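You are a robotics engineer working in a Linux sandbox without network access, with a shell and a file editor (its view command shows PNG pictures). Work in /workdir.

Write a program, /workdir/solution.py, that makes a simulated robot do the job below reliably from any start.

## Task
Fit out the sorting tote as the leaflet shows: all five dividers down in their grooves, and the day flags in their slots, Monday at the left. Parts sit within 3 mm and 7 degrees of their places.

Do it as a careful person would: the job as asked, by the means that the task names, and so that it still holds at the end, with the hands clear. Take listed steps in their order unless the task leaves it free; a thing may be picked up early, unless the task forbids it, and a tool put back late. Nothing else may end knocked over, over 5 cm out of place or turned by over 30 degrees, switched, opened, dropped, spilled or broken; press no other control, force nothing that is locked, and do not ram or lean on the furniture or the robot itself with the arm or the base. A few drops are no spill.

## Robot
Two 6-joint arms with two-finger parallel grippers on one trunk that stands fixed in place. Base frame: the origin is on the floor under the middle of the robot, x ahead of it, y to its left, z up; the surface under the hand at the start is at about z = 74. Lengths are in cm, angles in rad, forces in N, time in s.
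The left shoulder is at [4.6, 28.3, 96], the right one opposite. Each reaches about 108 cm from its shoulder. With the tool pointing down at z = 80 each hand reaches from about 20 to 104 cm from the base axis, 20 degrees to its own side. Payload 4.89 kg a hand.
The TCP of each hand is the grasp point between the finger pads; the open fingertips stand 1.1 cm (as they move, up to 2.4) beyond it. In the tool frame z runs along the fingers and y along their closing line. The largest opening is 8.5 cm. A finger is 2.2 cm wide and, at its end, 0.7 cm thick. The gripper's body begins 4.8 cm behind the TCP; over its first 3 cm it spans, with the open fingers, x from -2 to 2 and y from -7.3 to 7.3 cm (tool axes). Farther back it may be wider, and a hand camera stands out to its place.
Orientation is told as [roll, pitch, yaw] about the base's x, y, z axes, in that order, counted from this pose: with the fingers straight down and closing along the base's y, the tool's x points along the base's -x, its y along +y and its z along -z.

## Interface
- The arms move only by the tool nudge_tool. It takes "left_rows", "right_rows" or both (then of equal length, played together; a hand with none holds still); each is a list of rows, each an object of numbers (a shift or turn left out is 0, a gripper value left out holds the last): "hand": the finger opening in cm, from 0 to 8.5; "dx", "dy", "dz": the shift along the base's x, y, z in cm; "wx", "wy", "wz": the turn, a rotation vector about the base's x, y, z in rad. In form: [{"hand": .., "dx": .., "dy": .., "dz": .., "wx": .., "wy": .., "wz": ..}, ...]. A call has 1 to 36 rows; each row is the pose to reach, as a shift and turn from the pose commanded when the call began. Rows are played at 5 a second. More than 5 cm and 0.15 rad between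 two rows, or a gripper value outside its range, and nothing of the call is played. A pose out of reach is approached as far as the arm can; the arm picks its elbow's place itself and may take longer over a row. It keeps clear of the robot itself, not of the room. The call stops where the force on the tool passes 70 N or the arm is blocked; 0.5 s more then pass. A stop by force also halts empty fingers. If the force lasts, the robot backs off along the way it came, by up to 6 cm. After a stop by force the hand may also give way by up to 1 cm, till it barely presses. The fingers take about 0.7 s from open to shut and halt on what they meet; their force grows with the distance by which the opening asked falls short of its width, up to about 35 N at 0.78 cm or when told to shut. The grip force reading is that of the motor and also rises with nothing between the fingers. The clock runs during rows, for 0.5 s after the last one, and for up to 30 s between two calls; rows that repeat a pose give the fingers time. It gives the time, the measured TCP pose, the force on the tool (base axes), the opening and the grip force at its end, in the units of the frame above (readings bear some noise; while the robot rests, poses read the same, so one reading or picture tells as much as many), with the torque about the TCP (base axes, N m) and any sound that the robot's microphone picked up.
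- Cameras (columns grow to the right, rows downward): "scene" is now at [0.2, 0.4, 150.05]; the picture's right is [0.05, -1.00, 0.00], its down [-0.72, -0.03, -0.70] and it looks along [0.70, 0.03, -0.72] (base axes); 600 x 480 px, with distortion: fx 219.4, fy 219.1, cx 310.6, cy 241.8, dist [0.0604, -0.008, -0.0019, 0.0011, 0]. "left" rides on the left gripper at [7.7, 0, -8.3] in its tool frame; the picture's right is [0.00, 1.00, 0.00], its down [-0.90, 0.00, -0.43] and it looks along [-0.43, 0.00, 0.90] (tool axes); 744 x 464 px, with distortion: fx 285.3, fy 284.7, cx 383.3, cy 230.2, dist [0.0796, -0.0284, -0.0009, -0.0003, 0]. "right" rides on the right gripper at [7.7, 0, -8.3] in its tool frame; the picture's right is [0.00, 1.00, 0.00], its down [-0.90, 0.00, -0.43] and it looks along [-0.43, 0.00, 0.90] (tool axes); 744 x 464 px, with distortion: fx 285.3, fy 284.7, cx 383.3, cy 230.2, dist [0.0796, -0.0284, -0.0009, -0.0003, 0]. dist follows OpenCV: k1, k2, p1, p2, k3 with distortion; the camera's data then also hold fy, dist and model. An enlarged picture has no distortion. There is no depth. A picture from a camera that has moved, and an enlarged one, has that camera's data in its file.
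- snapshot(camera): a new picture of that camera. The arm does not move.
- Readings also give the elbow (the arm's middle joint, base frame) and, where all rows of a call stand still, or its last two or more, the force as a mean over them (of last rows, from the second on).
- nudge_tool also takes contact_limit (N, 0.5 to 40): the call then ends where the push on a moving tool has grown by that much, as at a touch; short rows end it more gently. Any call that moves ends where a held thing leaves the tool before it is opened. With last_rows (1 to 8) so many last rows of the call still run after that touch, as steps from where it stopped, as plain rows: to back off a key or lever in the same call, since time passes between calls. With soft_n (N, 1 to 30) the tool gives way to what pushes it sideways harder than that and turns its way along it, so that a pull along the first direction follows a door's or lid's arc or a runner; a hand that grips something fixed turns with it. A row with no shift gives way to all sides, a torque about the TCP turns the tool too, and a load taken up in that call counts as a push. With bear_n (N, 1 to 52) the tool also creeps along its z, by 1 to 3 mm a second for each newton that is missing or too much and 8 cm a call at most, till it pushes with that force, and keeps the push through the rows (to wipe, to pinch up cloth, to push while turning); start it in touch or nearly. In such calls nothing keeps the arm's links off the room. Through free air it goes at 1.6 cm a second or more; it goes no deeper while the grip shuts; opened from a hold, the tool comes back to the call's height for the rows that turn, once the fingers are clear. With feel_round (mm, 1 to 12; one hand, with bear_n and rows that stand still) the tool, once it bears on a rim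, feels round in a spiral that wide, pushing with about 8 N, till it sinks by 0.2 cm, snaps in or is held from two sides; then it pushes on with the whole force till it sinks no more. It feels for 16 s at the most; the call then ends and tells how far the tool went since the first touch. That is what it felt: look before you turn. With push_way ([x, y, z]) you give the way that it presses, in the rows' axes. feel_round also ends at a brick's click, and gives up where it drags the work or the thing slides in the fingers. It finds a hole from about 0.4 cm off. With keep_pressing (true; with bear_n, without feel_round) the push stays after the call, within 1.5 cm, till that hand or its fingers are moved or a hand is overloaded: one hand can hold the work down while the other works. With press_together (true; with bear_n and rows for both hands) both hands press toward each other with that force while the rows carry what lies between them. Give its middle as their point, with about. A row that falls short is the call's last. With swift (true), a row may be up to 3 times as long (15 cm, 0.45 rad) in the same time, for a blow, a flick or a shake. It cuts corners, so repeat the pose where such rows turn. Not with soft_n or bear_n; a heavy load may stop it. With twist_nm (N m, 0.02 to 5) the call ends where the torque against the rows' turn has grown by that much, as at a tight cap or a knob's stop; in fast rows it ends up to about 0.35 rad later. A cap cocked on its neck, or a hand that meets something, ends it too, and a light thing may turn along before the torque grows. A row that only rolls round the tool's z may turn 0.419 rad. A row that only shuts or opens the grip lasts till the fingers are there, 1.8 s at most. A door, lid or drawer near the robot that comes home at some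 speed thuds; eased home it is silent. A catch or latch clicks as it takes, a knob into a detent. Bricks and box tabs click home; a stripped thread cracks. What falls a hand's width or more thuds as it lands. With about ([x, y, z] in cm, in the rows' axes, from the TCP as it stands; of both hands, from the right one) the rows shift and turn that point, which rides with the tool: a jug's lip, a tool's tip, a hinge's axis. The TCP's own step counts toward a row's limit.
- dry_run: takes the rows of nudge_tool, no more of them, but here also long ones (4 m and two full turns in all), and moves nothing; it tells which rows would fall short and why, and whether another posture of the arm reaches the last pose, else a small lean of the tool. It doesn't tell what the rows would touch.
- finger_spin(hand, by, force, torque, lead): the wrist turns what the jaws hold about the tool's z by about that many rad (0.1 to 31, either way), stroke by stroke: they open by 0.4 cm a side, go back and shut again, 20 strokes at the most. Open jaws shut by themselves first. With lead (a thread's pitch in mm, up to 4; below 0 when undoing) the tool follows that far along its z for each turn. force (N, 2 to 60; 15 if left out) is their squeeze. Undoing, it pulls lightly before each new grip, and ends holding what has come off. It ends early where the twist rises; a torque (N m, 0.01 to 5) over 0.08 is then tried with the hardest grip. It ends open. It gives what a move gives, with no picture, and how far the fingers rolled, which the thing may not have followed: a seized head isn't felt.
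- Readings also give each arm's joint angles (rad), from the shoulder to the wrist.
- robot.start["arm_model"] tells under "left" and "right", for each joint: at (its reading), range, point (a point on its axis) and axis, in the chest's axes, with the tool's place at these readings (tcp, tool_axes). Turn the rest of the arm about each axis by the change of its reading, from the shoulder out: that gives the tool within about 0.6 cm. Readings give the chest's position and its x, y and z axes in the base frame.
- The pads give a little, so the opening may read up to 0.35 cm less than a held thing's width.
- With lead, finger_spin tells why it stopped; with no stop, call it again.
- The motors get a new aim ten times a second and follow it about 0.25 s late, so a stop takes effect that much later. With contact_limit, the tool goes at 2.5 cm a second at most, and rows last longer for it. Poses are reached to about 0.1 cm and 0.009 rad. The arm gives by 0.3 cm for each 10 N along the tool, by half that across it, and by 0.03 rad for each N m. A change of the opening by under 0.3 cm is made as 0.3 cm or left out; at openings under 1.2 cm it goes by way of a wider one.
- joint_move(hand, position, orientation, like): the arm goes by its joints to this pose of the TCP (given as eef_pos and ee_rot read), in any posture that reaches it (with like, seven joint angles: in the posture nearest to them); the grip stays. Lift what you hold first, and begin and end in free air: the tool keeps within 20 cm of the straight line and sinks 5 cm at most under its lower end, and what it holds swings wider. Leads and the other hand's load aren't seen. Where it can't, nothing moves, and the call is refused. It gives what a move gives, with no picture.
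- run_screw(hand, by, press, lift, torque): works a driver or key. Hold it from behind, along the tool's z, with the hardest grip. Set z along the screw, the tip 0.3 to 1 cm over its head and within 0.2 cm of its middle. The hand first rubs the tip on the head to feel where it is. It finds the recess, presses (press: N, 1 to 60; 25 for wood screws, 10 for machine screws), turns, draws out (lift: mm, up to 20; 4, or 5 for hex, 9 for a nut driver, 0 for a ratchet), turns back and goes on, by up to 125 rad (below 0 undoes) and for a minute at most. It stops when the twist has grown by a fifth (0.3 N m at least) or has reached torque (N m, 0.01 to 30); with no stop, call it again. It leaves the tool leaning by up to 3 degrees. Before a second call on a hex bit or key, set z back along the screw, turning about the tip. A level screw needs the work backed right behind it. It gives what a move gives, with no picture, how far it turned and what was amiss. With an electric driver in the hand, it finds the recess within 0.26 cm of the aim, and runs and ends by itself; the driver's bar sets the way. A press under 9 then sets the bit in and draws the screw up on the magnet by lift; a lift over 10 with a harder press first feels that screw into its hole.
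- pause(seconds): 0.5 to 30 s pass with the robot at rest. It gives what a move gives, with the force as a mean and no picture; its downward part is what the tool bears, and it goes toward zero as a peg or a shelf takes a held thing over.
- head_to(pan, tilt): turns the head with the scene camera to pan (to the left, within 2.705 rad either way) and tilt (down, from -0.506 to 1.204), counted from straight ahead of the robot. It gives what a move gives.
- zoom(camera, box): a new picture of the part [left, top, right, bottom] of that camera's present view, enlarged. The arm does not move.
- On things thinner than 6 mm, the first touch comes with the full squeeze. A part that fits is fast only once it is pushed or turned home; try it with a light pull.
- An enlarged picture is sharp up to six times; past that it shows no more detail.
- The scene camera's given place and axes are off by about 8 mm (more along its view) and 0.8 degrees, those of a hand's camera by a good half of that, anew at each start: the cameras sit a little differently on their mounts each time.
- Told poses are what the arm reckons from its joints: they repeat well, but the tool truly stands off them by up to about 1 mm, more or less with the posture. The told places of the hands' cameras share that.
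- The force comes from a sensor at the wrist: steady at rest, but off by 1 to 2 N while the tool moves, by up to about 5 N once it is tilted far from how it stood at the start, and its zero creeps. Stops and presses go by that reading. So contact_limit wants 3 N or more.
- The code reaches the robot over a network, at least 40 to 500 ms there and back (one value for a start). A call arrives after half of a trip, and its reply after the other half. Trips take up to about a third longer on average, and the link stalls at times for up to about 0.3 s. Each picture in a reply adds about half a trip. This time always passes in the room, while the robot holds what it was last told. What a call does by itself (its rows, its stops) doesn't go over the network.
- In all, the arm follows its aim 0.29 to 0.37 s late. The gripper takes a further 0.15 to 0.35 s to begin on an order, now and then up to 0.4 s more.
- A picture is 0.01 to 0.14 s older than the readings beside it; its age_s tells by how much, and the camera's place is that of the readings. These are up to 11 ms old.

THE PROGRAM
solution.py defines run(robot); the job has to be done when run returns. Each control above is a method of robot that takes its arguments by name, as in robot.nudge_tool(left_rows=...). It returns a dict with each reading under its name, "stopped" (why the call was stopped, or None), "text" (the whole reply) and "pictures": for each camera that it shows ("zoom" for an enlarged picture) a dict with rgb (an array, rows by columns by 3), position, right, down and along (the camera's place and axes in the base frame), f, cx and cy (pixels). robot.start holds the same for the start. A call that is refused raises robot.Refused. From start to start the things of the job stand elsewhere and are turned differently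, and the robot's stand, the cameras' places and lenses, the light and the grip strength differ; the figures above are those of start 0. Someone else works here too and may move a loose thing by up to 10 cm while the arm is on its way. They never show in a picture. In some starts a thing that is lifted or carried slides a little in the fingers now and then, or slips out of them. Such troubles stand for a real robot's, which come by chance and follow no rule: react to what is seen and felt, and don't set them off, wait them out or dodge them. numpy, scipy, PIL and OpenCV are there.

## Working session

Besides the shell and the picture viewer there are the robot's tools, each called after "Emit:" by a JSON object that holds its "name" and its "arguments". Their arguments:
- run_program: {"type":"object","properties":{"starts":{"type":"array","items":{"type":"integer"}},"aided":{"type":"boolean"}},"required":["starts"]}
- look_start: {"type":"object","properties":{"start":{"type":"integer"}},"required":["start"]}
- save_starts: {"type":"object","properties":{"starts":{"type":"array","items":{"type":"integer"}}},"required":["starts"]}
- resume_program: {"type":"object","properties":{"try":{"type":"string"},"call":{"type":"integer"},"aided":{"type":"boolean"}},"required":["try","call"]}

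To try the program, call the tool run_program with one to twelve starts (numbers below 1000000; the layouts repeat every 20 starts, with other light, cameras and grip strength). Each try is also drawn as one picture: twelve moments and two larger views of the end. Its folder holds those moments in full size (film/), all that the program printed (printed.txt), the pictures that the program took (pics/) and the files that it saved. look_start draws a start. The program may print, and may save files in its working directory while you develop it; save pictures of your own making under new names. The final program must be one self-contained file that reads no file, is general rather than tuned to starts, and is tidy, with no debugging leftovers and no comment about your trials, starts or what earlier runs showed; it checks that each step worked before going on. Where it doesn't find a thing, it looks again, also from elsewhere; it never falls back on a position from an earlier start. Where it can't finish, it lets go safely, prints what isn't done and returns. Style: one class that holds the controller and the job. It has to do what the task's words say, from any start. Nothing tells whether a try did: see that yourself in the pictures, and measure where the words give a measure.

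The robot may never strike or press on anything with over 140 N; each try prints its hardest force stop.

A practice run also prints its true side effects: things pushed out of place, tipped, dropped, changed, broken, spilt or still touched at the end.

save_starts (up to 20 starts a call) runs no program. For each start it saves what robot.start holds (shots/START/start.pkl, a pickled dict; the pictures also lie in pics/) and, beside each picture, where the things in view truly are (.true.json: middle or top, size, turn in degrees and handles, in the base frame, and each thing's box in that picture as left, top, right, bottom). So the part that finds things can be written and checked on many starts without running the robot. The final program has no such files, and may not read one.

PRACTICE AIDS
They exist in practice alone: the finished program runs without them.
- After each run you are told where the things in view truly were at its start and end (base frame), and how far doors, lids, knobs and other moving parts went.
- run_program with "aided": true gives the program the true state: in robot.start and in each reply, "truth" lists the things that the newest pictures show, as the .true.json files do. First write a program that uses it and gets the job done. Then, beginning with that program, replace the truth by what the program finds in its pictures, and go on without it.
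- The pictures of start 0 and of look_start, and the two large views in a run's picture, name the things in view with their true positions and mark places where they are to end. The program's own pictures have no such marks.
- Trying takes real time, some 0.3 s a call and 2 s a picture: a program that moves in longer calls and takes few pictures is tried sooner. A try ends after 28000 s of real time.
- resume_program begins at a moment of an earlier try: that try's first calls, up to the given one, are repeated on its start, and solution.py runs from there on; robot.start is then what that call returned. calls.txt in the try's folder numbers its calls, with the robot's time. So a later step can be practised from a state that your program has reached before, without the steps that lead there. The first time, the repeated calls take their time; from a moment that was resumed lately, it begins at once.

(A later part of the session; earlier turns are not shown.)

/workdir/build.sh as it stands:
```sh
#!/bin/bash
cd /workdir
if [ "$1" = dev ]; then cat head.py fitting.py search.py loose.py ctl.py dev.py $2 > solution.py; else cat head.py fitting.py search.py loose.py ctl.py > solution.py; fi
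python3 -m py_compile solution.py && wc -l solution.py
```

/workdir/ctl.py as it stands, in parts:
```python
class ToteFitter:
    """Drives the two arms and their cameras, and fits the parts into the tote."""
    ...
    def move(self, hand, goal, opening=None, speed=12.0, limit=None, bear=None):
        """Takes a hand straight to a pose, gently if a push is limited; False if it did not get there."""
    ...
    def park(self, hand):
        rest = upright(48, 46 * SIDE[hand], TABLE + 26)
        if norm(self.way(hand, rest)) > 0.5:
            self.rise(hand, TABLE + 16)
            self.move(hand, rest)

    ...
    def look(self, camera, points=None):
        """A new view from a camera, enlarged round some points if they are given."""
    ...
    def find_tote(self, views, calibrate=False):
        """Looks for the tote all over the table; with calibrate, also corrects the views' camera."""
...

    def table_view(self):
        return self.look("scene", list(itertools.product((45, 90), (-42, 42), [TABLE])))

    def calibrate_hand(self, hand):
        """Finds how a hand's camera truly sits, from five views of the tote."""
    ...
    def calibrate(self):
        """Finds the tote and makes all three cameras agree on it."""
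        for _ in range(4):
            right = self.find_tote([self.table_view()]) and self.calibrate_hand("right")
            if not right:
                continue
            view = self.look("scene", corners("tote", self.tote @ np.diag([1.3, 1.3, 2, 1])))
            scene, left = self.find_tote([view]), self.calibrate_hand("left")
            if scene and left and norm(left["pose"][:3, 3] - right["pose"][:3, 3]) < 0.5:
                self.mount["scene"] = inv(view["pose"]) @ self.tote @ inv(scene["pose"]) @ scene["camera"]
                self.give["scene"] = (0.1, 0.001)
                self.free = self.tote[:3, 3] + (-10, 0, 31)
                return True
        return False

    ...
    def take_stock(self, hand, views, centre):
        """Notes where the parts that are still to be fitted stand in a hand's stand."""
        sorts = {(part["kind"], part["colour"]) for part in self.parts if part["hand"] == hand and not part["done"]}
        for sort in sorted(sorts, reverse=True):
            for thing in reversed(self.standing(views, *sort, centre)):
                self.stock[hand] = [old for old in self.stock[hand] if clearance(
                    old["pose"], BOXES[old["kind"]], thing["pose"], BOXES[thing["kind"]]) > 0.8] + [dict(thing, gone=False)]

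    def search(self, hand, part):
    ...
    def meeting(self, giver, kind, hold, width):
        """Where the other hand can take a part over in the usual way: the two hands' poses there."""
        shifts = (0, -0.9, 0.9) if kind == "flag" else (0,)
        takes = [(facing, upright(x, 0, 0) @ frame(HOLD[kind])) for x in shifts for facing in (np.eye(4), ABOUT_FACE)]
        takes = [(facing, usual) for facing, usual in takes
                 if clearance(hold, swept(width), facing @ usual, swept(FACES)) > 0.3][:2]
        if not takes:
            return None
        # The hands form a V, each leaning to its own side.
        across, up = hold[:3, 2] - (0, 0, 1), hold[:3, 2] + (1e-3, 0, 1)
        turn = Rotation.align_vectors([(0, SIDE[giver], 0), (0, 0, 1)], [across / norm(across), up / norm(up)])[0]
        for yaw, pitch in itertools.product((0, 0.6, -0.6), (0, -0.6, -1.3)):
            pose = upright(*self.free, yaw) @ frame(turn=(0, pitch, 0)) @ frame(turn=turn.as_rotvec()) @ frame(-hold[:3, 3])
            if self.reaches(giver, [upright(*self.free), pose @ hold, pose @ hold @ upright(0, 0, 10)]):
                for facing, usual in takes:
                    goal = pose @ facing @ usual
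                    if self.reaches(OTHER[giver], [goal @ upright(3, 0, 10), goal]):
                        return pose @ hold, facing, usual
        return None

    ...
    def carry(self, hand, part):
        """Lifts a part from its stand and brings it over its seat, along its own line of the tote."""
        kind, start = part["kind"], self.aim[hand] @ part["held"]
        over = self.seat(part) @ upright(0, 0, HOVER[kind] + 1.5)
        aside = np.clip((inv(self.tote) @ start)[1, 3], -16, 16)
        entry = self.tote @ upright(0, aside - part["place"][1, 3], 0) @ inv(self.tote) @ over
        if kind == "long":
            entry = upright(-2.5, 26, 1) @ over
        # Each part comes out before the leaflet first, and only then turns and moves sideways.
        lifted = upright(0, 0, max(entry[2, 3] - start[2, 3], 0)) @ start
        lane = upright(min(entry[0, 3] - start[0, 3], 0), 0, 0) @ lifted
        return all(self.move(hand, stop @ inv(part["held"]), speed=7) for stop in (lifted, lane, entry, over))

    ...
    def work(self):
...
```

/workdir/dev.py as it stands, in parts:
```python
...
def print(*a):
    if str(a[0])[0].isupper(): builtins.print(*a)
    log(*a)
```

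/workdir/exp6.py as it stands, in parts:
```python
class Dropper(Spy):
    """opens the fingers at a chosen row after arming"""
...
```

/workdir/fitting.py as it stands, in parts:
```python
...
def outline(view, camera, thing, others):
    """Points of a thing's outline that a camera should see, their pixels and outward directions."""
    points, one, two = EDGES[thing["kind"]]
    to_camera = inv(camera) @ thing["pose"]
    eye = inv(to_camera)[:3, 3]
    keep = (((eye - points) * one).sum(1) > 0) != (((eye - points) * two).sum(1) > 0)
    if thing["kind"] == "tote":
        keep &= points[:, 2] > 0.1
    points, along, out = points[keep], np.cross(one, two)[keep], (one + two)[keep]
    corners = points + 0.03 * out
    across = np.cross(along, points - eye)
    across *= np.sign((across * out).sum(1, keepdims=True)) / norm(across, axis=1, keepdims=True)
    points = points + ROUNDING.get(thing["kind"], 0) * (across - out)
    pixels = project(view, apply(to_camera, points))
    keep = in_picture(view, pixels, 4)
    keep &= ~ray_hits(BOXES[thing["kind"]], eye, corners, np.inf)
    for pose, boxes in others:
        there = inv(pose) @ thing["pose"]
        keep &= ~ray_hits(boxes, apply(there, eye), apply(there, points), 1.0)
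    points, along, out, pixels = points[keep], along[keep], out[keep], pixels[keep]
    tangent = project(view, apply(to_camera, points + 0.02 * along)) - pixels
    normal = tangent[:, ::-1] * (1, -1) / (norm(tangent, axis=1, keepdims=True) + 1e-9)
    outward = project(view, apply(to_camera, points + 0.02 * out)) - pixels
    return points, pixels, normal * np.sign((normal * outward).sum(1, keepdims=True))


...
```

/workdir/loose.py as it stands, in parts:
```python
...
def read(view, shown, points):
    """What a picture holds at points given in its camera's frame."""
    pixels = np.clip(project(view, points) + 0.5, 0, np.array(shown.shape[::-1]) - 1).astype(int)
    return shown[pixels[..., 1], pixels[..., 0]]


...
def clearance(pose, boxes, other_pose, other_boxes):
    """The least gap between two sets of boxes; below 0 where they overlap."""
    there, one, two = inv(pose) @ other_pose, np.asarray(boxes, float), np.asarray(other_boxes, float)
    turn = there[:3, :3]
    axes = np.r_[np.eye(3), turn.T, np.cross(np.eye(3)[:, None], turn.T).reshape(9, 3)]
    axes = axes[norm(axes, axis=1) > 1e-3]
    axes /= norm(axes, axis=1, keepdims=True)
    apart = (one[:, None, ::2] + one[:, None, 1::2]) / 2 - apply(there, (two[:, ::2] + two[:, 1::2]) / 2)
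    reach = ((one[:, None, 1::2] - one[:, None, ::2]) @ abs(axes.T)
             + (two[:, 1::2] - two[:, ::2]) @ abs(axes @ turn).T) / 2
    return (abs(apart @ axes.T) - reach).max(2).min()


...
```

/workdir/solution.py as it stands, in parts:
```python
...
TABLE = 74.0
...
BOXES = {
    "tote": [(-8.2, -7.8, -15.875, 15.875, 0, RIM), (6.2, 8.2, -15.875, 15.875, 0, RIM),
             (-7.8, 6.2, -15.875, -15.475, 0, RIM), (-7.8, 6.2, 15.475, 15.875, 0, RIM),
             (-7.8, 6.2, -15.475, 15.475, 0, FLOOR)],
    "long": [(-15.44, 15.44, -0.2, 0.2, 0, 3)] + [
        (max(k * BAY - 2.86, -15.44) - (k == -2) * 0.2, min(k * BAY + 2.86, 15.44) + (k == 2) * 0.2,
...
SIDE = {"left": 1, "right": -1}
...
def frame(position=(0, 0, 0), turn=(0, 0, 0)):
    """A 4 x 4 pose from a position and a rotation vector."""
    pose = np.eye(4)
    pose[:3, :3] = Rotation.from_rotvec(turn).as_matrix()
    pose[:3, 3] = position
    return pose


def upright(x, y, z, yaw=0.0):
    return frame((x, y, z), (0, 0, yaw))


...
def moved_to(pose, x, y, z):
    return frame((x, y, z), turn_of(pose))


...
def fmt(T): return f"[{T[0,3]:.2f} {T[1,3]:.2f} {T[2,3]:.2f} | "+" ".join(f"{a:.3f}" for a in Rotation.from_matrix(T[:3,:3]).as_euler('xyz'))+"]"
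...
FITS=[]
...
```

View /workdir/runs/016_start121/film.png

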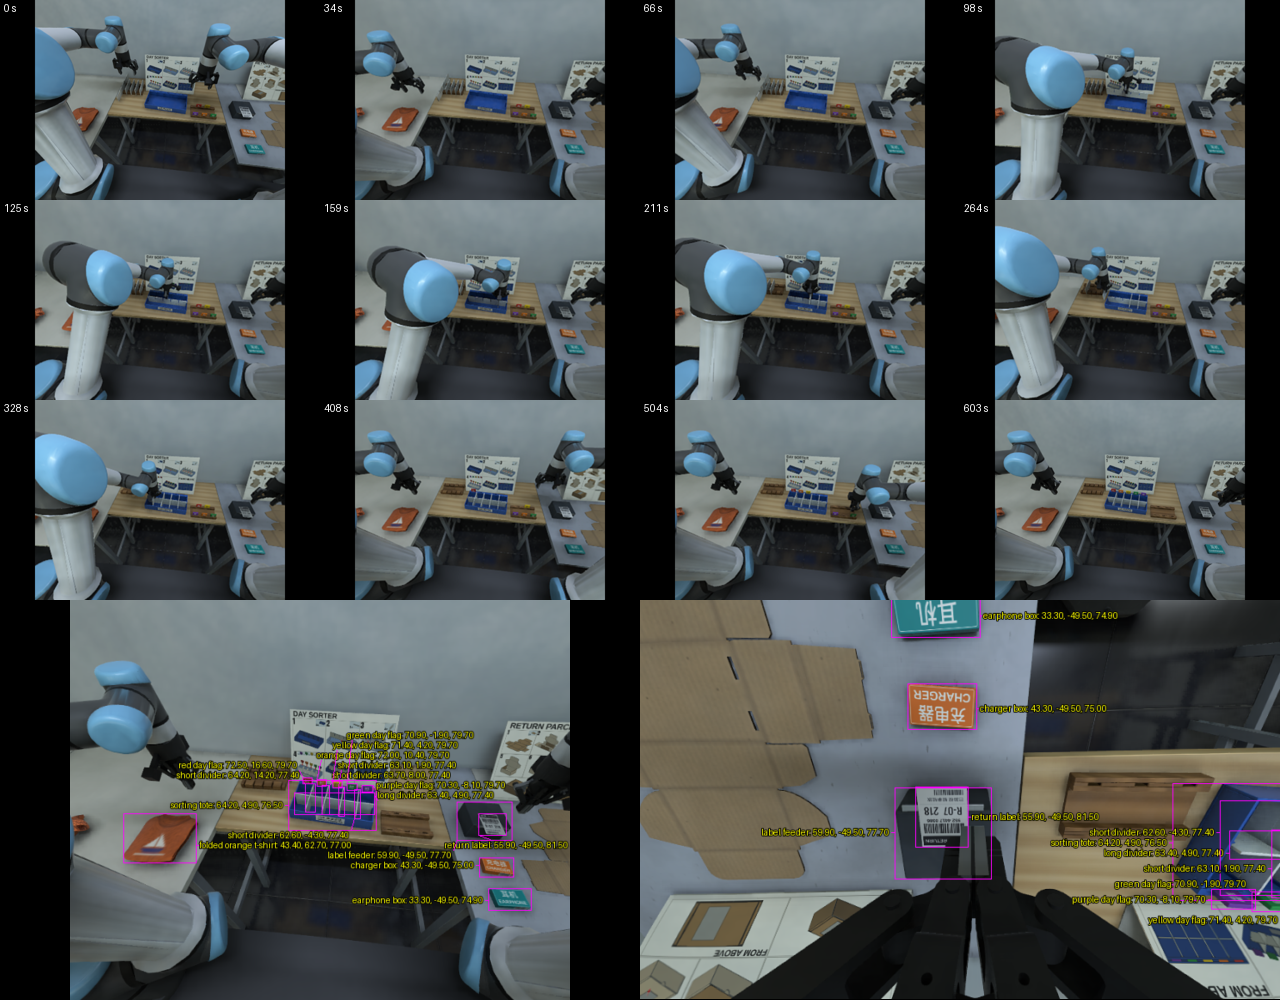

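```bash
cd /workdir && ls runs/016_start121/pics | head -40; ls -la --time-style=full-iso clean_016.py runs/016_start120/solution.py runs/017_start2/solution.py; diff runs/016_start120/solution.py <(head -n 1160 runs/017_start2/solution.py) | head -150
```

```text
000_left.json
000_left.png
000_right.json
000_right.png
000_scene.json
000_scene.png
004_zoom.json
004_zoom.png
006_right.json
006_right.png
009_right.json
009_right.png
011_right.json
011_right.png
014_right.json
014_right.png
016_right.json
016_right.png
019_zoom.json
019_zoom.png
021_left.json
021_left.png
024_left.json
024_left.png
026_left.json
026_left.png
029_left.json
029_left.png
031_left.json
031_left.png
035_left.json
035_left.png
038_left.json
038_left.png
040_left.json
040_left.png
043_left.json
043_left.png
054_left.json
054_left.png
-rw-r--r-- 1 agent agent 59896 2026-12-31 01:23:05.856969748 +0000 clean_016.py
-rw-r--r-- 1 agent agent 59896 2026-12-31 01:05:33.752242538 +0000 runs/016_start120/solution.py
-rw-r--r-- 1 agent agent 67295 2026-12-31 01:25:12.632727521 +0000 runs/017_start2/solution.py
540,541c540,544
<     moves = itertools.product(ways, (0, 0.5, -0.5, 1, -1, 1.5, -1.5) if kind == "flag" else (0,))
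<     for (x, y), yaw in sorted(moves, key=lambda move: np.hypot(*move[0]) + 2 * abs(move[1]))[1:]:
---
>     moves = sorted(itertools.product(ways, (0, 0.5, -0.5, 1, -1, 1.5, -1.5) if kind == "flag" else (0,)),
>                    key=lambda move: np.hypot(*move[0]) + 2 * abs(move[1]))[1:]
>     # Where no one slide makes room, the part first goes as far toward the robot as it can.
>     tries = [(*move, True) for move in moves] + [(way, 0, False) for way in sorted(ways) if way[0] < -2]
>     for (x, y), yaw, final in tries if touches else ():
546,552c549,557
<         if (touches and on_table and all(room(step @ pose, core, around) > tight for step in steps)
<                 and (not leans or room(steps[0] @ flat, core, around) > 0.6)
<                 and any(room(steps[0] @ goal, boxes, around) > 0.6 for goal, boxes in pinches)):
<             for touch in touches:
<                 if all(room(step @ touch, shut, around) > 0.1 for step in steps):
<                     yield touch, steps[0] @ touch
<                     break
---
>         if not (on_table and all(room(step @ pose, core, around) > tight for step in steps)):
>             continue
>         if final and (leans and room(steps[0] @ flat, core, around) < 0.6
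>                       or all(room(steps[0] @ goal, boxes, around) < 0.6 for goal, boxes in pinches)):
>             continue
>         for touch in touches:
>             if all(room(step @ touch, shut, around) > 0.1 for step in steps):
>                 yield touch, steps[0] @ touch
>                 break
571c576
<         self.parts = [self.part("long divider", "long", "grey", GROOVE_X, 0, FLOOR, np.pi / 2)]
---
>         self.parts = [self.part("long divider", "long", "grey", GROOVE_X, 0, FLOOR, -np.pi / 2)]
1000,1002c1005,1007
<         long, start = part["kind"] == "long", self.aim[hand] @ part["held"]
<         over = self.seat(part) @ upright(0, 0, HOVER[part["kind"]] + 1.5 + long)
<         aside = np.clip((inv(self.tote) @ start)[1, 3], -16, 30 if long else 16)
---
>         kind, start = part["kind"], self.aim[hand] @ part["held"]
>         over = self.seat(part) @ upright(0, 0, HOVER[kind] + 1.5)
>         aside = np.clip((inv(self.tote) @ start)[1, 3], -16, 16)
1004,1008c1009,1014
<         stops = [upright(0, 0, max(entry[2, 3] - start[2, 3], 0)) @ start]
<         # The long divider turns its far end away from the leaflet; the others first come out before it.
<         if not long and entry[0, 3] < start[0, 3]:
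<             stops.append(upright(entry[0, 3] - start[0, 3], 0, 0) @ stops[0])
<         return all(self.move(hand, stop @ inv(part["held"]), speed=7) for stop in (*stops, entry, over))
---
>         if kind == "long":
>             entry = upright(0, 26, 1) @ over
>         # Each part comes out before the leaflet first, and only then turns and moves sideways.
>         lifted = upright(0, 0, max(entry[2, 3] - start[2, 3], 0)) @ start
>         lane = upright(min(entry[0, 3] - start[0, 3], 0), 0, 0) @ lifted
>         return all(self.move(hand, stop @ inv(part["held"]), speed=7) for stop in (lifted, lane, entry, over))
1129a1136,1160
> 
> import pickle, time, builtins
> LOG=open('log.txt','w')
> def log(*a): builtins.print(*a,file=LOG,flush=True)
> np.set_printoptions(precision=3, suppress=True, linewidth=200)
> def fmt(T): return f"[{T[0,3]:.2f} {T[1,3]:.2f} {T[2,3]:.2f} | "+" ".join(f"{a:.3f}" for a in Rotation.from_matrix(T[:3,:3]).as_euler('xyz'))+"]"
> class Spy:
>     def __init__(s, robot): s.r=robot; s.start=robot.start; s.n=0; s.np=0; s.truth=[]; s.Refused=robot.Refused; s.note(robot.start,True)
>     def note(s,o,quiet=False):
>         for x in [x for x in o.get('truth') or [] if 'shirt' not in x['name'] and 'tilt' in x and 'yaw' in x]:
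>             same=[t for t in s.truth if t['name']==x['name']]
>             if any(norm(np.subtract(t['centre'],x['centre']))<.25 and abs(t['yaw']-x['yaw'])<1.5 and abs(t['tilt']-x['tilt'])<1.5 for t in same): continue
>             if same and x['name']!='short divider': s.truth.remove(same[0])
>             s.truth.append(x)
>             if not quiet and same: log('    TRUE',x['name'],x['centre'],'yaw',x['yaw'],'tilt',x['tilt'],x['foot_top_z'],'' if x['name']=='short divider' else f"was {same[0]['centre']} {same[0]['yaw']}")
>     def __getattr__(s,name):
>         def f(**k):
>             o=getattr(s.r,name)(**k); s.n+=1
>             if name in('snapshot','zoom'):
>                 for p in o['pictures'].values(): p['id']=s.np
>                 s.np+=1
>             if name=='nudge_tool':
>               for h in SIDE:
>                if h+'_rows' in k:
>                 r=k[h+'_rows']; l=r[-1]
```

```bash
cd /workdir && for d in runs/016_*; do echo -n "$d "; awk '{c=substr($4,1,1); printf "%s", (c=="n"?".":c)}' $d/calls.txt | cut -c30-130; echo; done; python3 - <<'E'
import cv2,glob,numpy as np
ims=[]
for r in ('016_start121','016_start125'):
    fs=sorted(glob.glob(f'runs/{r}/pics/*.png'))[18:22]
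    print(fs)
    ims.append(np.hstack([cv2.resize(cv2.imread(f),(480,320)) for f in fs]))
cv2.imwrite('v/m.jpg',np.vstack(ims))
E
```

```text
runs/016_start120 s.s.......szz........szz..............s.s.s........szz..............s.s.s........szz..............s.s

runs/016_start121 s.s.s.......szz..............s.s.s........szz..............s.s.s........szz..............s.s.s.......

runs/016_start122 s.s.s.......szz..............s.s.s......z.s.s.s.s.z.s.s.s......z.s.s.s.s.z.s.s.s......z.s.s.s.s.z.s.s

runs/016_start123 s.s.......szz..............s.s.s........szz....szz..............s.s.s......z.s.s.s.s.z.s.s.s........s

runs/016_start124 s.s.......szz..............s.s.s........szz..............s.s.s........szz..............s.s.s........s

runs/016_start125 s.s.s.......szz..............s.s.s........szz..............s.s.s........szz..............s.s.s.......

runs/016_start126 s.s.......szz..............s.s.s........szz..............s.s.s........szz..............s.s.s........s

runs/016_start127 s.s.......szz........szz..............s.s.s........szz..............s.s.s........szz..............s.s

runs/016_start128 s.s.......szz..............s.s.s........szz..............s.s.s........szz..............s.s.s........s

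runs/016_start129 s.s.......szz..............s.s.s........szz..............s.s.s........szz..............s.s.s........s

['runs/016_start121/pics/043_left.png', 'runs/016_start121/pics/054_left.png', 'runs/016_start121/pics/055_zoom.png', 'runs/016_start121/pics/056_zoom.png']
['runs/016_start125/pics/048_left.png', 'runs/016_start125/pics/059_left.png', 'runs/016_start125/pics/060_zoom.png', 'runs/016_start125/pics/061_zoom.png']
```

View /workdir/v/m.jpg

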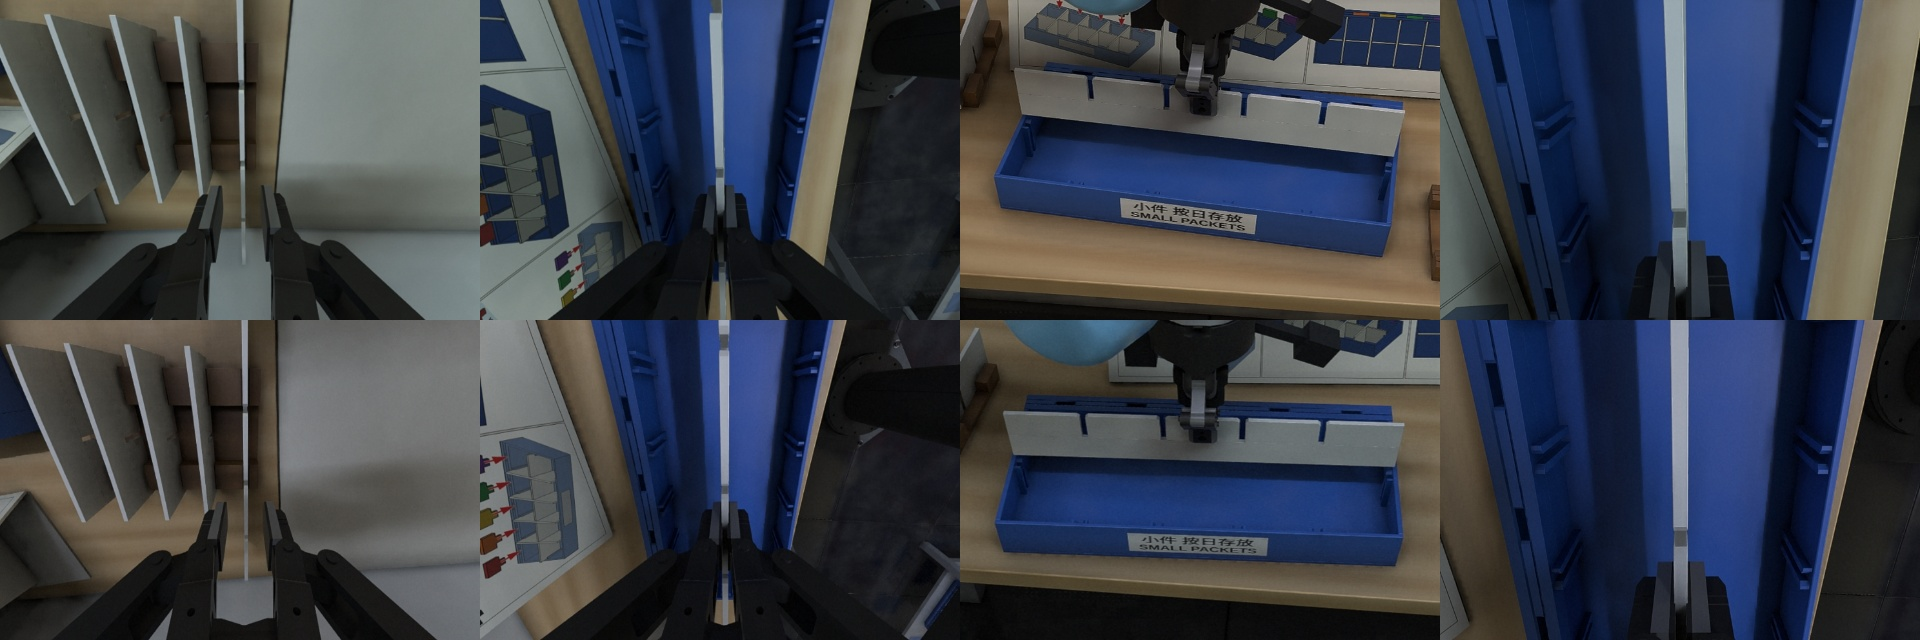

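```bash
cd /workdir && for d in runs/01[0-57-9]_*; do [ -f $d/log.txt ] && echo -n "$(basename $d):$(grep -c '^> enter long divider = False' $d/log.txt)/$(grep -c '^> enter long divider' $d/log.txt) "; done; echo; cat runs/01[0-57-9]_*/log.txt | grep '^> enter short' | awk '{print $7}' | sort | uniq -c
```

```text
010_start0:0/1 010_start10:0/1 010_start13:0/1 010_start14:0/1 010_start15:0/1 010_start16:0/1 010_start17:0/1 010_start2:0/1 010_start3:0/1 010_start4:0/1 010_start5:0/1 010_start9:0/1 011_start14:0/1 012_start1:0/1 012_start11:0/0 012_start12:0/0 012_start13:0/0 012_start16:0/0 012_start18:0/1 012_start19:0/1 012_start3:0/1 012_start6:0/1 012_start7:0/6 012_start8:0/1 012_start9:0/1 013_start0:0/0 014_start1:0/1 014_start16:0/1 014_start18:0/1 015_start1:0/1 015_start12:0/0 015_start16:0/1 015_start18:0/1 015_start3:0/1 015_start7:0/1 017_start12:0/1 017_start16:0/1 017_start2:0/1 017_start3:0/1 017_start7:0/1 017_start9:0/1 018_start0:0/0 018_start10:6/7 018_start13:0/1 018_start4:5/6 018_start5:0/1 018_start8:0/1 019_start0:0/0 019_start10:0/1 019_start11:0/1 019_start14:6/6 019_start17:0/1 019_start4:0/0 
      1 False
    131 True
```

```bash
cd /workdir && python3 - <<'E'
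import re
def sub(f,a,b):
    s=open(f).read(); assert s.count(a)==1,(f,a,s.count(a)); open(f,'w').write(s.replace(a,b))
sub('ctl.py','''            entry = upright(-2.5, 26, 1) @ over
''','''            entry = moved_to(over, min(start[0, 3], over[0, 3] + 4), start[1, 3], over[2, 3] + 1)
''')
sub('ctl.py','''    def table_view(self):
        return self.look("scene", list(itertools.product((45, 90), (-42, 42), [TABLE])))
''','''    def table_view(self, camera="scene"):
        """A view of the whole table, from the head or from a hand held high over it."""
        if camera not in SIDE:
            return self.look(camera, list(itertools.product((45, 90), (-42, 42), [TABLE])))
        self.move(camera, upright(56, 10 * SIDE[camera], TABLE + 34), 8.5)
        view = self.look(camera)
        self.park(camera)
        return view
''')
sub('ctl.py','''        for _ in range(4):
            right = self.find_tote([self.table_view()]) and self.calibrate_hand("right")
''','''        for camera in ("scene", "right", "left", "scene"):
            right = self.find_tote([self.table_view(camera)]) and self.calibrate_hand("right")
''')
sub('fitting.py','    corners = points + 0.03 * out\n','    outside = points + 0.03 * out\n')
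sub('fitting.py','eye, corners, np.inf)','eye, outside, np.inf)')
sub('loose.py','    apart = (one[:, None, ::2]','    offset = (one[:, None, ::2]')
sub('loose.py','abs(apart @ axes.T)','abs(offset @ axes.T)')
sub('ctl.py','''                self.stock[hand] = [old for old in self.stock[hand] if clearance(
                    old["pose"], BOXES[old["kind"]], thing["pose"], BOXES[thing["kind"]]) > 0.8] + [dict(thing, gone=False)]
''','''                others = [old for old in self.stock[hand]
                          if clearance(old["pose"], BOXES[old["kind"]], thing["pose"], BOXES[thing["kind"]]) > 0.8]
                self.stock[hand] = [*others, dict(thing, gone=False)]
''')
sub('ctl.py','''        turn = Rotation.align_vectors([(0, SIDE[giver], 0), (0, 0, 1)], [across / norm(across), up / norm(up)])[0]
        for yaw, pitch in itertools.product((0, 0.6, -0.6), (0, -0.6, -1.3)):
            pose = upright(*self.free, yaw) @ frame(turn=(0, pitch, 0)) @ frame(turn=turn.as_rotvec()) @ frame(-hold[:3, 3])
''','''        turn = Rotation.align_vectors([(0, SIDE[giver], 0), (0, 0, 1)], [across / norm(across), up / norm(up)])[0]
        leaning = frame(turn=turn.as_rotvec()) @ frame(-hold[:3, 3])
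        for yaw, pitch in itertools.product((0, 0.6, -0.6), (0, -0.6, -1.3)):
            pose = upright(*self.free, yaw) @ frame(turn=(0, pitch, 0)) @ leaning
''')
E
cat > exp7.py <<'E'

_tv=ToteFitter.table_view
CALLS=[]
_ft=ToteFitter.find_tote
def ft(s,views,calibrate=False):
    CALLS.append(1)
    if len(CALLS)<=s.robot.fail: return None
    r=_ft(s,views,calibrate)
    if len(CALLS)==s.robot.fail+1: builtins.print('first',views[0]['camera'],r and (fmt(r['pose']),round(r['share'],2)))
    return r
ToteFitter.find_tote=ft
def run(robot):
    R=Dropper(robot); rng=np.random.default_rng(3+int(1000*robot.start['left_eef_pos'][0]+robot.start['right_eef_pos'][2]*77))
    R.drops={0:int(rng.integers(10,34))}; R.rng=rng; R.moves={}; R.fail=int(rng.integers(1,3))
    t0=time.time()
    try:
        J=ToteFitter(R); J.parts=J.parts[:1]; J.work()
    finally: pickle.dump(FITS,open('fits.pkl','wb')); builtins.print('real',round(time.time()-t0),'cpu',round(time.process_time()))
E
cat exp6.py exp7.py > exp8.py; ./build.sh && awk 'length>120' solution.py; python3 -m pyflakes solution.py 2>/dev/null | head; ./build.sh dev exp8.py
```

```text
1175 solution.py
1323 solution.py
```

Emit:
{"name": "run_program", "arguments": {"starts": [0,1,4,12,14,19], "aided": true}}

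```text
start 0: the program ran to its end; ended at 2022 s after 1033 calls; force stops 0; side effects: none; picture: runs/020_start0/film.png
truly, at the start (base frame, cm): sorting tote middle [70.7, -1.7, 76.5], turned -91.0 degrees; long divider middle [73.9, 37.3, 77.8], turned -11.0 degrees; short divider middle [73.1, 33.4, 77.8], turned -11.0 degrees; short divider middle [72.4, 29.5, 77.8], turned -11.0 degrees; short divider middle [71.6, 25.5, 77.8], turned -11.0 degrees; short divider middle [70.8, 21.6, 77.8], turned -11.0 degrees; red day flag middle [70.3, -29.2, 77.0], turned -93.0 degrees; orange day flag middle [62.2, -31.9, 77.0], turned -93.0 degrees; yellow day flag middle [70.0, -35.4, 77.0], turned -93.0 degrees; green day flag middle [61.8, -38.0, 77.0], turned -93.0 degrees; purple day flag middle [62.5, -25.7, 77.0], turned -93.0 degrees; divider stand middle [72.4, 29.5, 75.2], turned -101.0 degrees; return label middle [60.9, -54.5, 81.5], turned -90.0 degrees; flag stand middle [66.2, -32.1, 75.1], turned -93.0 degrees; label feeder middle [64.9, -54.5, 77.7], turned -90.0 degrees; charger box middle [48.3, -54.5, 75.0], turned -94.0 degrees
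truly, at the end (base frame, cm): sorting tote middle [70.7, -1.7, 76.5], turned -91.0 degrees; long divider middle [73.2, 37.2, 78.4], turned -31.0 degrees; short divider middle [73.0, 33.1, 77.8], turned -11.0 degrees; short divider middle [72.4, 29.4, 77.8], turned -11.0 degrees; short divider middle [71.6, 25.5, 77.8], turned -11.0 degrees; short divider middle [70.8, 21.6, 77.8], turned -11.0 degrees; red day flag middle [70.3, -29.2, 77.0], turned -93.0 degrees; orange day flag middle [62.2, -31.9, 77.0], turned -93.0 degrees; yellow day flag middle [70.0, -35.4, 77.0], turned -93.0 degrees; green day flag middle [61.8, -38.0, 77.0], turned -93.0 degrees; purple day flag middle [62.5, -25.7, 77.0], turned -93.0 degrees; return label middle [60.9, -54.5, 81.5], turned -90.0 degrees; folded orange t-shirt middle [48.4, 57.7, 77.0], turned -89.0 degrees; charger box middle [48.3, -54.5, 75.0], turned -94.0 degrees; folded orange t-shirt middle [48.9, 58.2, 75.0], turned -91.0 degrees; earphone box middle [38.3, -54.5, 74.9], turned -87.0 degrees
truly, parts that move: brown mailer left inner wall turns from 90 (shut) to 0 (open) degrees: 0 at the start, 0 to 0 on the way, 0 at the end
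first left ('[71.55 -2.57 74.00 | -0.000 -0.000 -0.021]', np.float64(0.64))
lor drop12 takel nostray takel insert-FAIL nostray nostray nostray nostray nostray nostray nostray nostray nostray nostray nostray nostray nostray nostray nostray nostray False
Not done: long divider
real 2516 cpu 444

start 1: the program ran to its end; ended at 2003 s after 1027 calls; force stops 0; side effects: none; picture: runs/020_start1/film.png
truly, at the start (base frame, cm): sorting tote middle [64.9, 5.1, 76.5], turned -95.0 degrees; long divider middle [77.6, 44.0, 77.8], turned 1.0 degrees; short divider middle [77.7, 40.0, 77.8], turned 1.0 degrees; short divider middle [77.7, 36.0, 77.8], turned 1.0 degrees; short divider middle [77.8, 32.0, 77.8], turned 1.0 degrees; short divider middle [77.8, 28.0, 77.8], turned 1.0 degrees; red day flag middle [61.8, -19.9, 77.0], turned -91.0 degrees; orange day flag middle [53.8, -22.8, 77.0], turned -91.0 degrees; yellow day flag middle [61.7, -26.1, 77.0], turned -91.0 degrees; green day flag middle [53.6, -29.0, 77.0], turned -91.0 degrees; purple day flag middle [53.9, -16.6, 77.0], turned -91.0 degrees; flag stand middle [57.8, -22.9, 75.1], turned -91.0 degrees; divider stand middle [77.7, 36.0, 75.2], turned -89.0 degrees; return label middle [55.9, -49.5, 81.5], turned -90.0 degrees; label feeder middle [59.9, -49.5, 77.7], turned -90.0 degrees; leaflet middle [85.0, 3.4, 88.2], turned -91.0 degrees
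truly, at the end (base frame, cm): sorting tote middle [64.9, 5.1, 76.5], turned -95.0 degrees; long divider middle [69.4, 49.9, 74.2], turned -1.0 degrees; short divider middle [77.7, 40.0, 77.8], turned 1.0 degrees; short divider middle [77.7, 36.0, 77.8], turned 1.0 degrees; short divider middle [77.8, 32.0, 77.8], turned 1.0 degrees; short divider middle [77.8, 28.0, 77.8], turned 1.0 degrees; red day flag middle [61.8, -19.9, 77.0], turned -91.0 degrees; orange day flag middle [53.8, -22.8, 77.0], turned -91.0 degrees; yellow day flag middle [61.7, -26.1, 77.0], turned -91.0 degrees; green day flag middle [53.6, -29.0, 77.0], turned -91.0 degrees; purple day flag middle [53.9, -16.6, 77.0], turned -91.0 degrees; return label middle [55.9, -49.5, 81.5], turned -90.0 degrees; label feeder middle [59.9, -49.5, 77.7], turned -90.0 degrees; charger box middle [43.3, -49.5, 75.0], turned -94.0 degrees; folded orange t-shirt middle [43.4, 62.7, 77.0], turned -89.0 degrees; earphone box middle [33.3, -49.5, 74.9], turned -87.0 degrees
truly, parts that move: brown mailer left inner wall turns from 90 (shut) to 0 (open) degrees: 0 at the start, 0 to 0 on the way, 0 at the end
first right ('[64.77 5.91 73.99 | -0.000 -0.000 -0.104]', np.float64(0.99))
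lor drop19 takel nostray nostray nostray nostray nostray nostray nostray nostray nostray nostray nostray nostray nostray nostray nostray nostray nostray nostray False
Not done: long divider
real 2341 cpu 445

start 4: the program ran to its end; ended at 1865 s after 897 calls; force stops 0; side effects: none; picture: runs/020_start4/film.png
truly, at the start (base frame, cm): sorting tote middle [58.7, 3.0, 76.5], turned -84.0 degrees; long divider middle [64.3, 43.0, 77.8], turned -8.0 degrees; short divider middle [63.8, 39.0, 77.8], turned -8.0 degrees; short divider middle [63.2, 35.1, 77.8], turned -8.0 degrees; short divider middle [62.7, 31.1, 77.8], turned -8.0 degrees; short divider middle [62.2, 27.1, 77.8], turned -8.0 degrees; red day flag middle [67.8, -24.4, 77.0], turned -88.0 degrees; orange day flag middle [59.9, -27.8, 77.0], turned -88.0 degrees; yellow day flag middle [68.0, -30.6, 77.0], turned -88.0 degrees; green day flag middle [60.2, -34.0, 77.0], turned -88.0 degrees; purple day flag middle [59.7, -21.6, 77.0], turned -88.0 degrees; flag stand middle [63.9, -27.6, 75.1], turned -88.0 degrees; divider stand middle [63.2, 35.1, 75.2], turned -98.0 degrees; leaflet middle [79.0, 0.6, 88.2], turned -91.0 degrees; return label middle [50.9, -49.5, 81.5], turned -90.0 degrees; label feeder middle [54.9, -49.5, 77.7], turned -90.0 degrees
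truly, at the end (base frame, cm): sorting tote middle [58.7, 3.0, 76.5], turned -84.0 degrees; long divider middle [65.6, 48.6, 74.2], turned -8.0 degrees; short divider middle [63.7, 38.8, 77.8], turned -8.0 degrees; short divider middle [63.2, 35.1, 77.8], turned -8.0 degrees; short divider middle [62.7, 31.1, 77.8], turned -8.0 degrees; short divider middle [62.2, 27.1, 77.8], turned -8.0 degrees; red day flag middle [67.8, -24.4, 77.0], turned -88.0 degrees; orange day flag middle [59.9, -27.8, 77.0], turned -88.0 degrees; yellow day flag middle [68.0, -30.6, 77.0], turned -88.0 degrees; green day flag middle [60.2, -34.0, 77.0], turned -88.0 degrees; purple day flag middle [59.7, -21.6, 77.0], turned -88.0 degrees; return label middle [50.9, -49.5, 81.5], turned -90.0 degrees; label feeder middle [54.9, -49.5, 77.7], turned -90.0 degrees; charger box middle [38.3, -49.5, 75.0], turned -94.0 degrees; folded orange t-shirt middle [38.4, 62.7, 77.0], turned -89.0 degrees; divider stand middle [63.2, 35.1, 75.2], turned -98.0 degrees
truly, parts that move: brown mailer left inner wall turns from 90 (shut) to 0 (open) degrees: 0 at the start, 0 to 0 on the way, 0 at the end
first right ('[58.73 3.07 74.01 | 0.000 0.000 0.099]', np.float64(0.79))
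lor drop13 takel nostray nostray nostray nostray nostray nostray nostray nostray nostray nostray nostray nostray nostray nostray nostray nostray nostray nostray False
Not done: long divider
real 2205 cpu 398

start 12: the program ran to its end; ended at 253 s after 109 calls; force stops 0; side effects: none; picture: runs/020_start12/film.png
truly, at the start (base frame, cm): sorting tote middle [57.9, 3.3, 76.5], turned -84.0 degrees; long divider middle [65.0, 43.7, 77.8], turned -4.0 degrees; short divider middle [64.7, 39.7, 77.8], turned -4.0 degrees; short divider middle [64.5, 35.8, 77.8], turned -4.0 degrees; short divider middle [64.2, 31.8, 77.8], turned -4.0 degrees; short divider middle [63.9, 27.8, 77.8], turned -4.0 degrees; red day flag middle [63.0, -22.8, 77.0], turned -89.0 degrees; orange day flag middle [55.0, -26.0, 77.0], turned -89.0 degrees; yellow day flag middle [63.1, -29.0, 77.0], turned -89.0 degrees; green day flag middle [55.2, -32.2, 77.0], turned -89.0 degrees; purple day flag middle [54.9, -19.8, 77.0], turned -89.0 degrees; divider stand middle [64.5, 35.8, 75.2], turned -94.0 degrees; return label middle [50.9, -49.5, 81.5], turned -90.0 degrees; label feeder middle [54.9, -49.5, 77.7], turned -90.0 degrees; flag stand middle [59.0, -26.0, 75.1], turned -89.0 degrees; leaflet middle [78.4, -6.6, 88.2], turned -92.0 degrees
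truly, at the end (base frame, cm): sorting tote middle [57.9, 3.5, 76.5], turned -84.0 degrees; long divider middle [57.1, 3.5, 77.4], turned -84.0 degrees; short divider middle [64.7, 39.7, 77.8], turned -4.0 degrees; short divider middle [64.5, 35.7, 77.8], turned -4.0 degrees; short divider middle [64.2, 31.8, 77.8], turned -4.0 degrees; short divider middle [63.9, 27.8, 77.8], turned -4.0 degrees; red day flag middle [63.0, -22.8, 77.0], turned -89.0 degrees; orange day flag middle [55.0, -26.0, 77.0], turned -89.0 degrees; yellow day flag middle [63.1, -29.0, 77.0], turned -89.0 degrees; green day flag middle [55.2, -32.2, 77.0], turned -89.0 degrees; purple day flag middle [54.9, -19.8, 77.0], turned -89.0 degrees; return label middle [50.9, -49.5, 81.5], turned -90.0 degrees; label feeder middle [54.9, -49.5, 77.7], turned -90.0 degrees; charger box middle [38.3, -49.5, 75.0], turned -94.0 degrees; folded orange t-shirt middle [38.3, 62.7, 77.0], turned -89.0 degrees; divider stand middle [64.5, 35.7, 75.2], turned -94.0 degrees
first left ('[58.00 3.85 73.96 | 0.000 -0.000 0.112]', np.float64(0.99))
lor drop12 takel stray(e0.1,t5/5,z77.8) takel True
The tote is fitted out.
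real 281 cpu 18

start 14: the program ran to its end; ended at 264 s after 104 calls; force stops 0; side effects: none; picture: runs/020_start14/film.png
truly, at the start (base frame, cm): sorting tote middle [62.2, -12.1, 76.5], turned -92.0 degrees; long divider middle [64.0, 24.2, 77.8], turned 2.0 degrees; short divider middle [64.1, 20.2, 77.8], turned 2.0 degrees; short divider middle [64.2, 16.2, 77.8], turned 2.0 degrees; short divider middle [64.3, 12.2, 77.8], turned 2.0 degrees; short divider middle [64.4, 8.2, 77.8], turned 2.0 degrees; red day flag middle [62.1, -35.8, 77.0], turned -71.0 degrees; orange day flag middle [55.5, -41.4, 77.0], turned -71.0 degrees; yellow day flag middle [64.1, -41.7, 77.0], turned -71.0 degrees; green day flag middle [57.6, -47.3, 77.0], turned -71.0 degrees; purple day flag middle [53.5, -35.5, 77.0], turned -71.0 degrees; divider stand middle [64.2, 16.2, 75.2], turned -88.0 degrees; leaflet middle [81.7, -12.0, 88.2], turned -90.0 degrees; flag stand middle [59.3, -40.1, 75.1], turned -71.0 degrees; return label middle [50.9, -64.5, 81.5], turned -90.0 degrees; label feeder middle [54.9, -64.5, 77.7], turned -90.0 degrees
truly, at the end (base frame, cm): sorting tote middle [62.3, -11.8, 76.5], turned -92.0 degrees; long divider middle [61.5, -11.8, 77.4], turned -92.0 degrees; short divider middle [64.1, 20.2, 77.8], turned 2.0 degrees; short divider middle [64.2, 16.2, 77.8], turned 2.0 degrees; short divider middle [64.3, 12.2, 77.8], turned 2.0 degrees; short divider middle [64.4, 8.2, 77.8], turned 2.0 degrees; red day flag middle [62.1, -35.8, 77.0], turned -71.0 degrees; orange day flag middle [55.5, -41.4, 77.0], turned -71.0 degrees; yellow day flag middle [64.1, -41.7, 77.0], turned -71.0 degrees; green day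 flag middle [57.6, -47.3, 77.0], turned -71.0 degrees; purple day flag middle [53.5, -35.5, 77.0], turned -71.0 degrees; folded orange t-shirt middle [38.4, 47.7, 77.0], turned -89.0 degrees; return label middle [50.9, -64.5, 81.5], turned -90.0 degrees; folded orange t-shirt middle [38.9, 48.2, 75.0], turned -91.0 degrees; flag stand middle [59.3, -40.1, 75.1], turned -71.0 degrees; label feeder middle [54.9, -64.5, 77.7], turned -90.0 degrees
first right ('[62.13 -12.38 73.94 | 0.000 -0.000 -0.029]', np.float64(0.96))
lor drop13 takel stray(e0.1,t0/0,z79.4) takel True
The tote is fitted out.
real 292 cpu 16

start 19: the program ran to its end; ended at 409 s after 179 calls; force stops 0; side effects: none; picture: runs/020_start19/film.png
truly, at the start (base frame, cm): sorting tote middle [67.2, 9.8, 76.5], turned -89.0 degrees; long divider middle [70.5, 46.4, 77.8], turned -9.0 degrees; short divider middle [69.9, 42.5, 77.8], turned -9.0 degrees; short divider middle [69.3, 38.5, 77.8], turned -9.0 degrees; short divider middle [68.7, 34.6, 77.8], turned -9.0 degrees; short divider middle [68.0, 30.6, 77.8], turned -9.0 degrees; red day flag middle [66.7, -17.3, 77.0], turned -96.0 degrees; orange day flag middle [58.4, -19.5, 77.0], turned -96.0 degrees; yellow day flag middle [66.0, -23.5, 77.0], turned -96.0 degrees; green day flag middle [57.7, -25.7, 77.0], turned -96.0 degrees; purple day flag middle [59.1, -13.4, 77.0], turned -96.0 degrees; divider stand middle [69.3, 38.5, 75.2], turned -99.0 degrees; leaflet middle [86.7, 8.0, 88.2], turned -90.0 degrees; flag stand middle [62.4, -20.0, 75.1], turned -96.0 degrees; return label middle [55.9, -44.5, 81.5], turned -90.0 degrees; label feeder middle [59.9, -44.5, 77.7], turned -90.0 degrees
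truly, at the end (base frame, cm): sorting tote middle [67.2, 10.0, 76.5], turned -90.0 degrees; long divider middle [66.4, 10.0, 77.4], turned -90.0 degrees; short divider middle [69.9, 42.5, 77.8], turned -9.0 degrees; short divider middle [69.3, 38.6, 77.8], turned -9.0 degrees; short divider middle [68.7, 34.7, 77.8], turned -9.0 degrees; short divider middle [68.0, 31.0, 77.8], turned -9.0 degrees; red day flag middle [66.7, -17.3, 77.0], turned -96.0 degrees; orange day flag middle [58.4, -19.5, 77.0], turned -96.0 degrees; yellow day flag middle [66.0, -23.5, 77.0], turned -96.0 degrees; green day flag middle [57.7, -25.7, 77.0], turned -96.0 degrees; purple day flag middle [59.1, -13.4, 77.0], turned -96.0 degrees; return label middle [55.9, -44.5, 81.5], turned -90.0 degrees; label feeder middle [59.9, -44.5, 77.7], turned -90.0 degrees; charger box middle [43.3, -44.5, 75.0], turned -94.0 degrees; brown mailer left inner wall middle [42.3, -57.5, 74.1], turned to 0.0 degrees (shut 90.0, open 0.0); earphone box middle [33.3, -44.5, 74.9], turned -87.0 degrees
truly, parts that move: brown mailer left inner wall turns from 90 (shut) to 0 (open) degrees: 0 at the start, 0 to 0 on the way, 0 at the end
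first right ('[67.36 10.07 74.00 | -0.000 0.000 0.016]', np.float64(0.96))
lor drop32 takel insert-FAIL stray(e0.2,t3/3,z77.6) takel True
The tote is fitted out.
real 529 cpu 17
```

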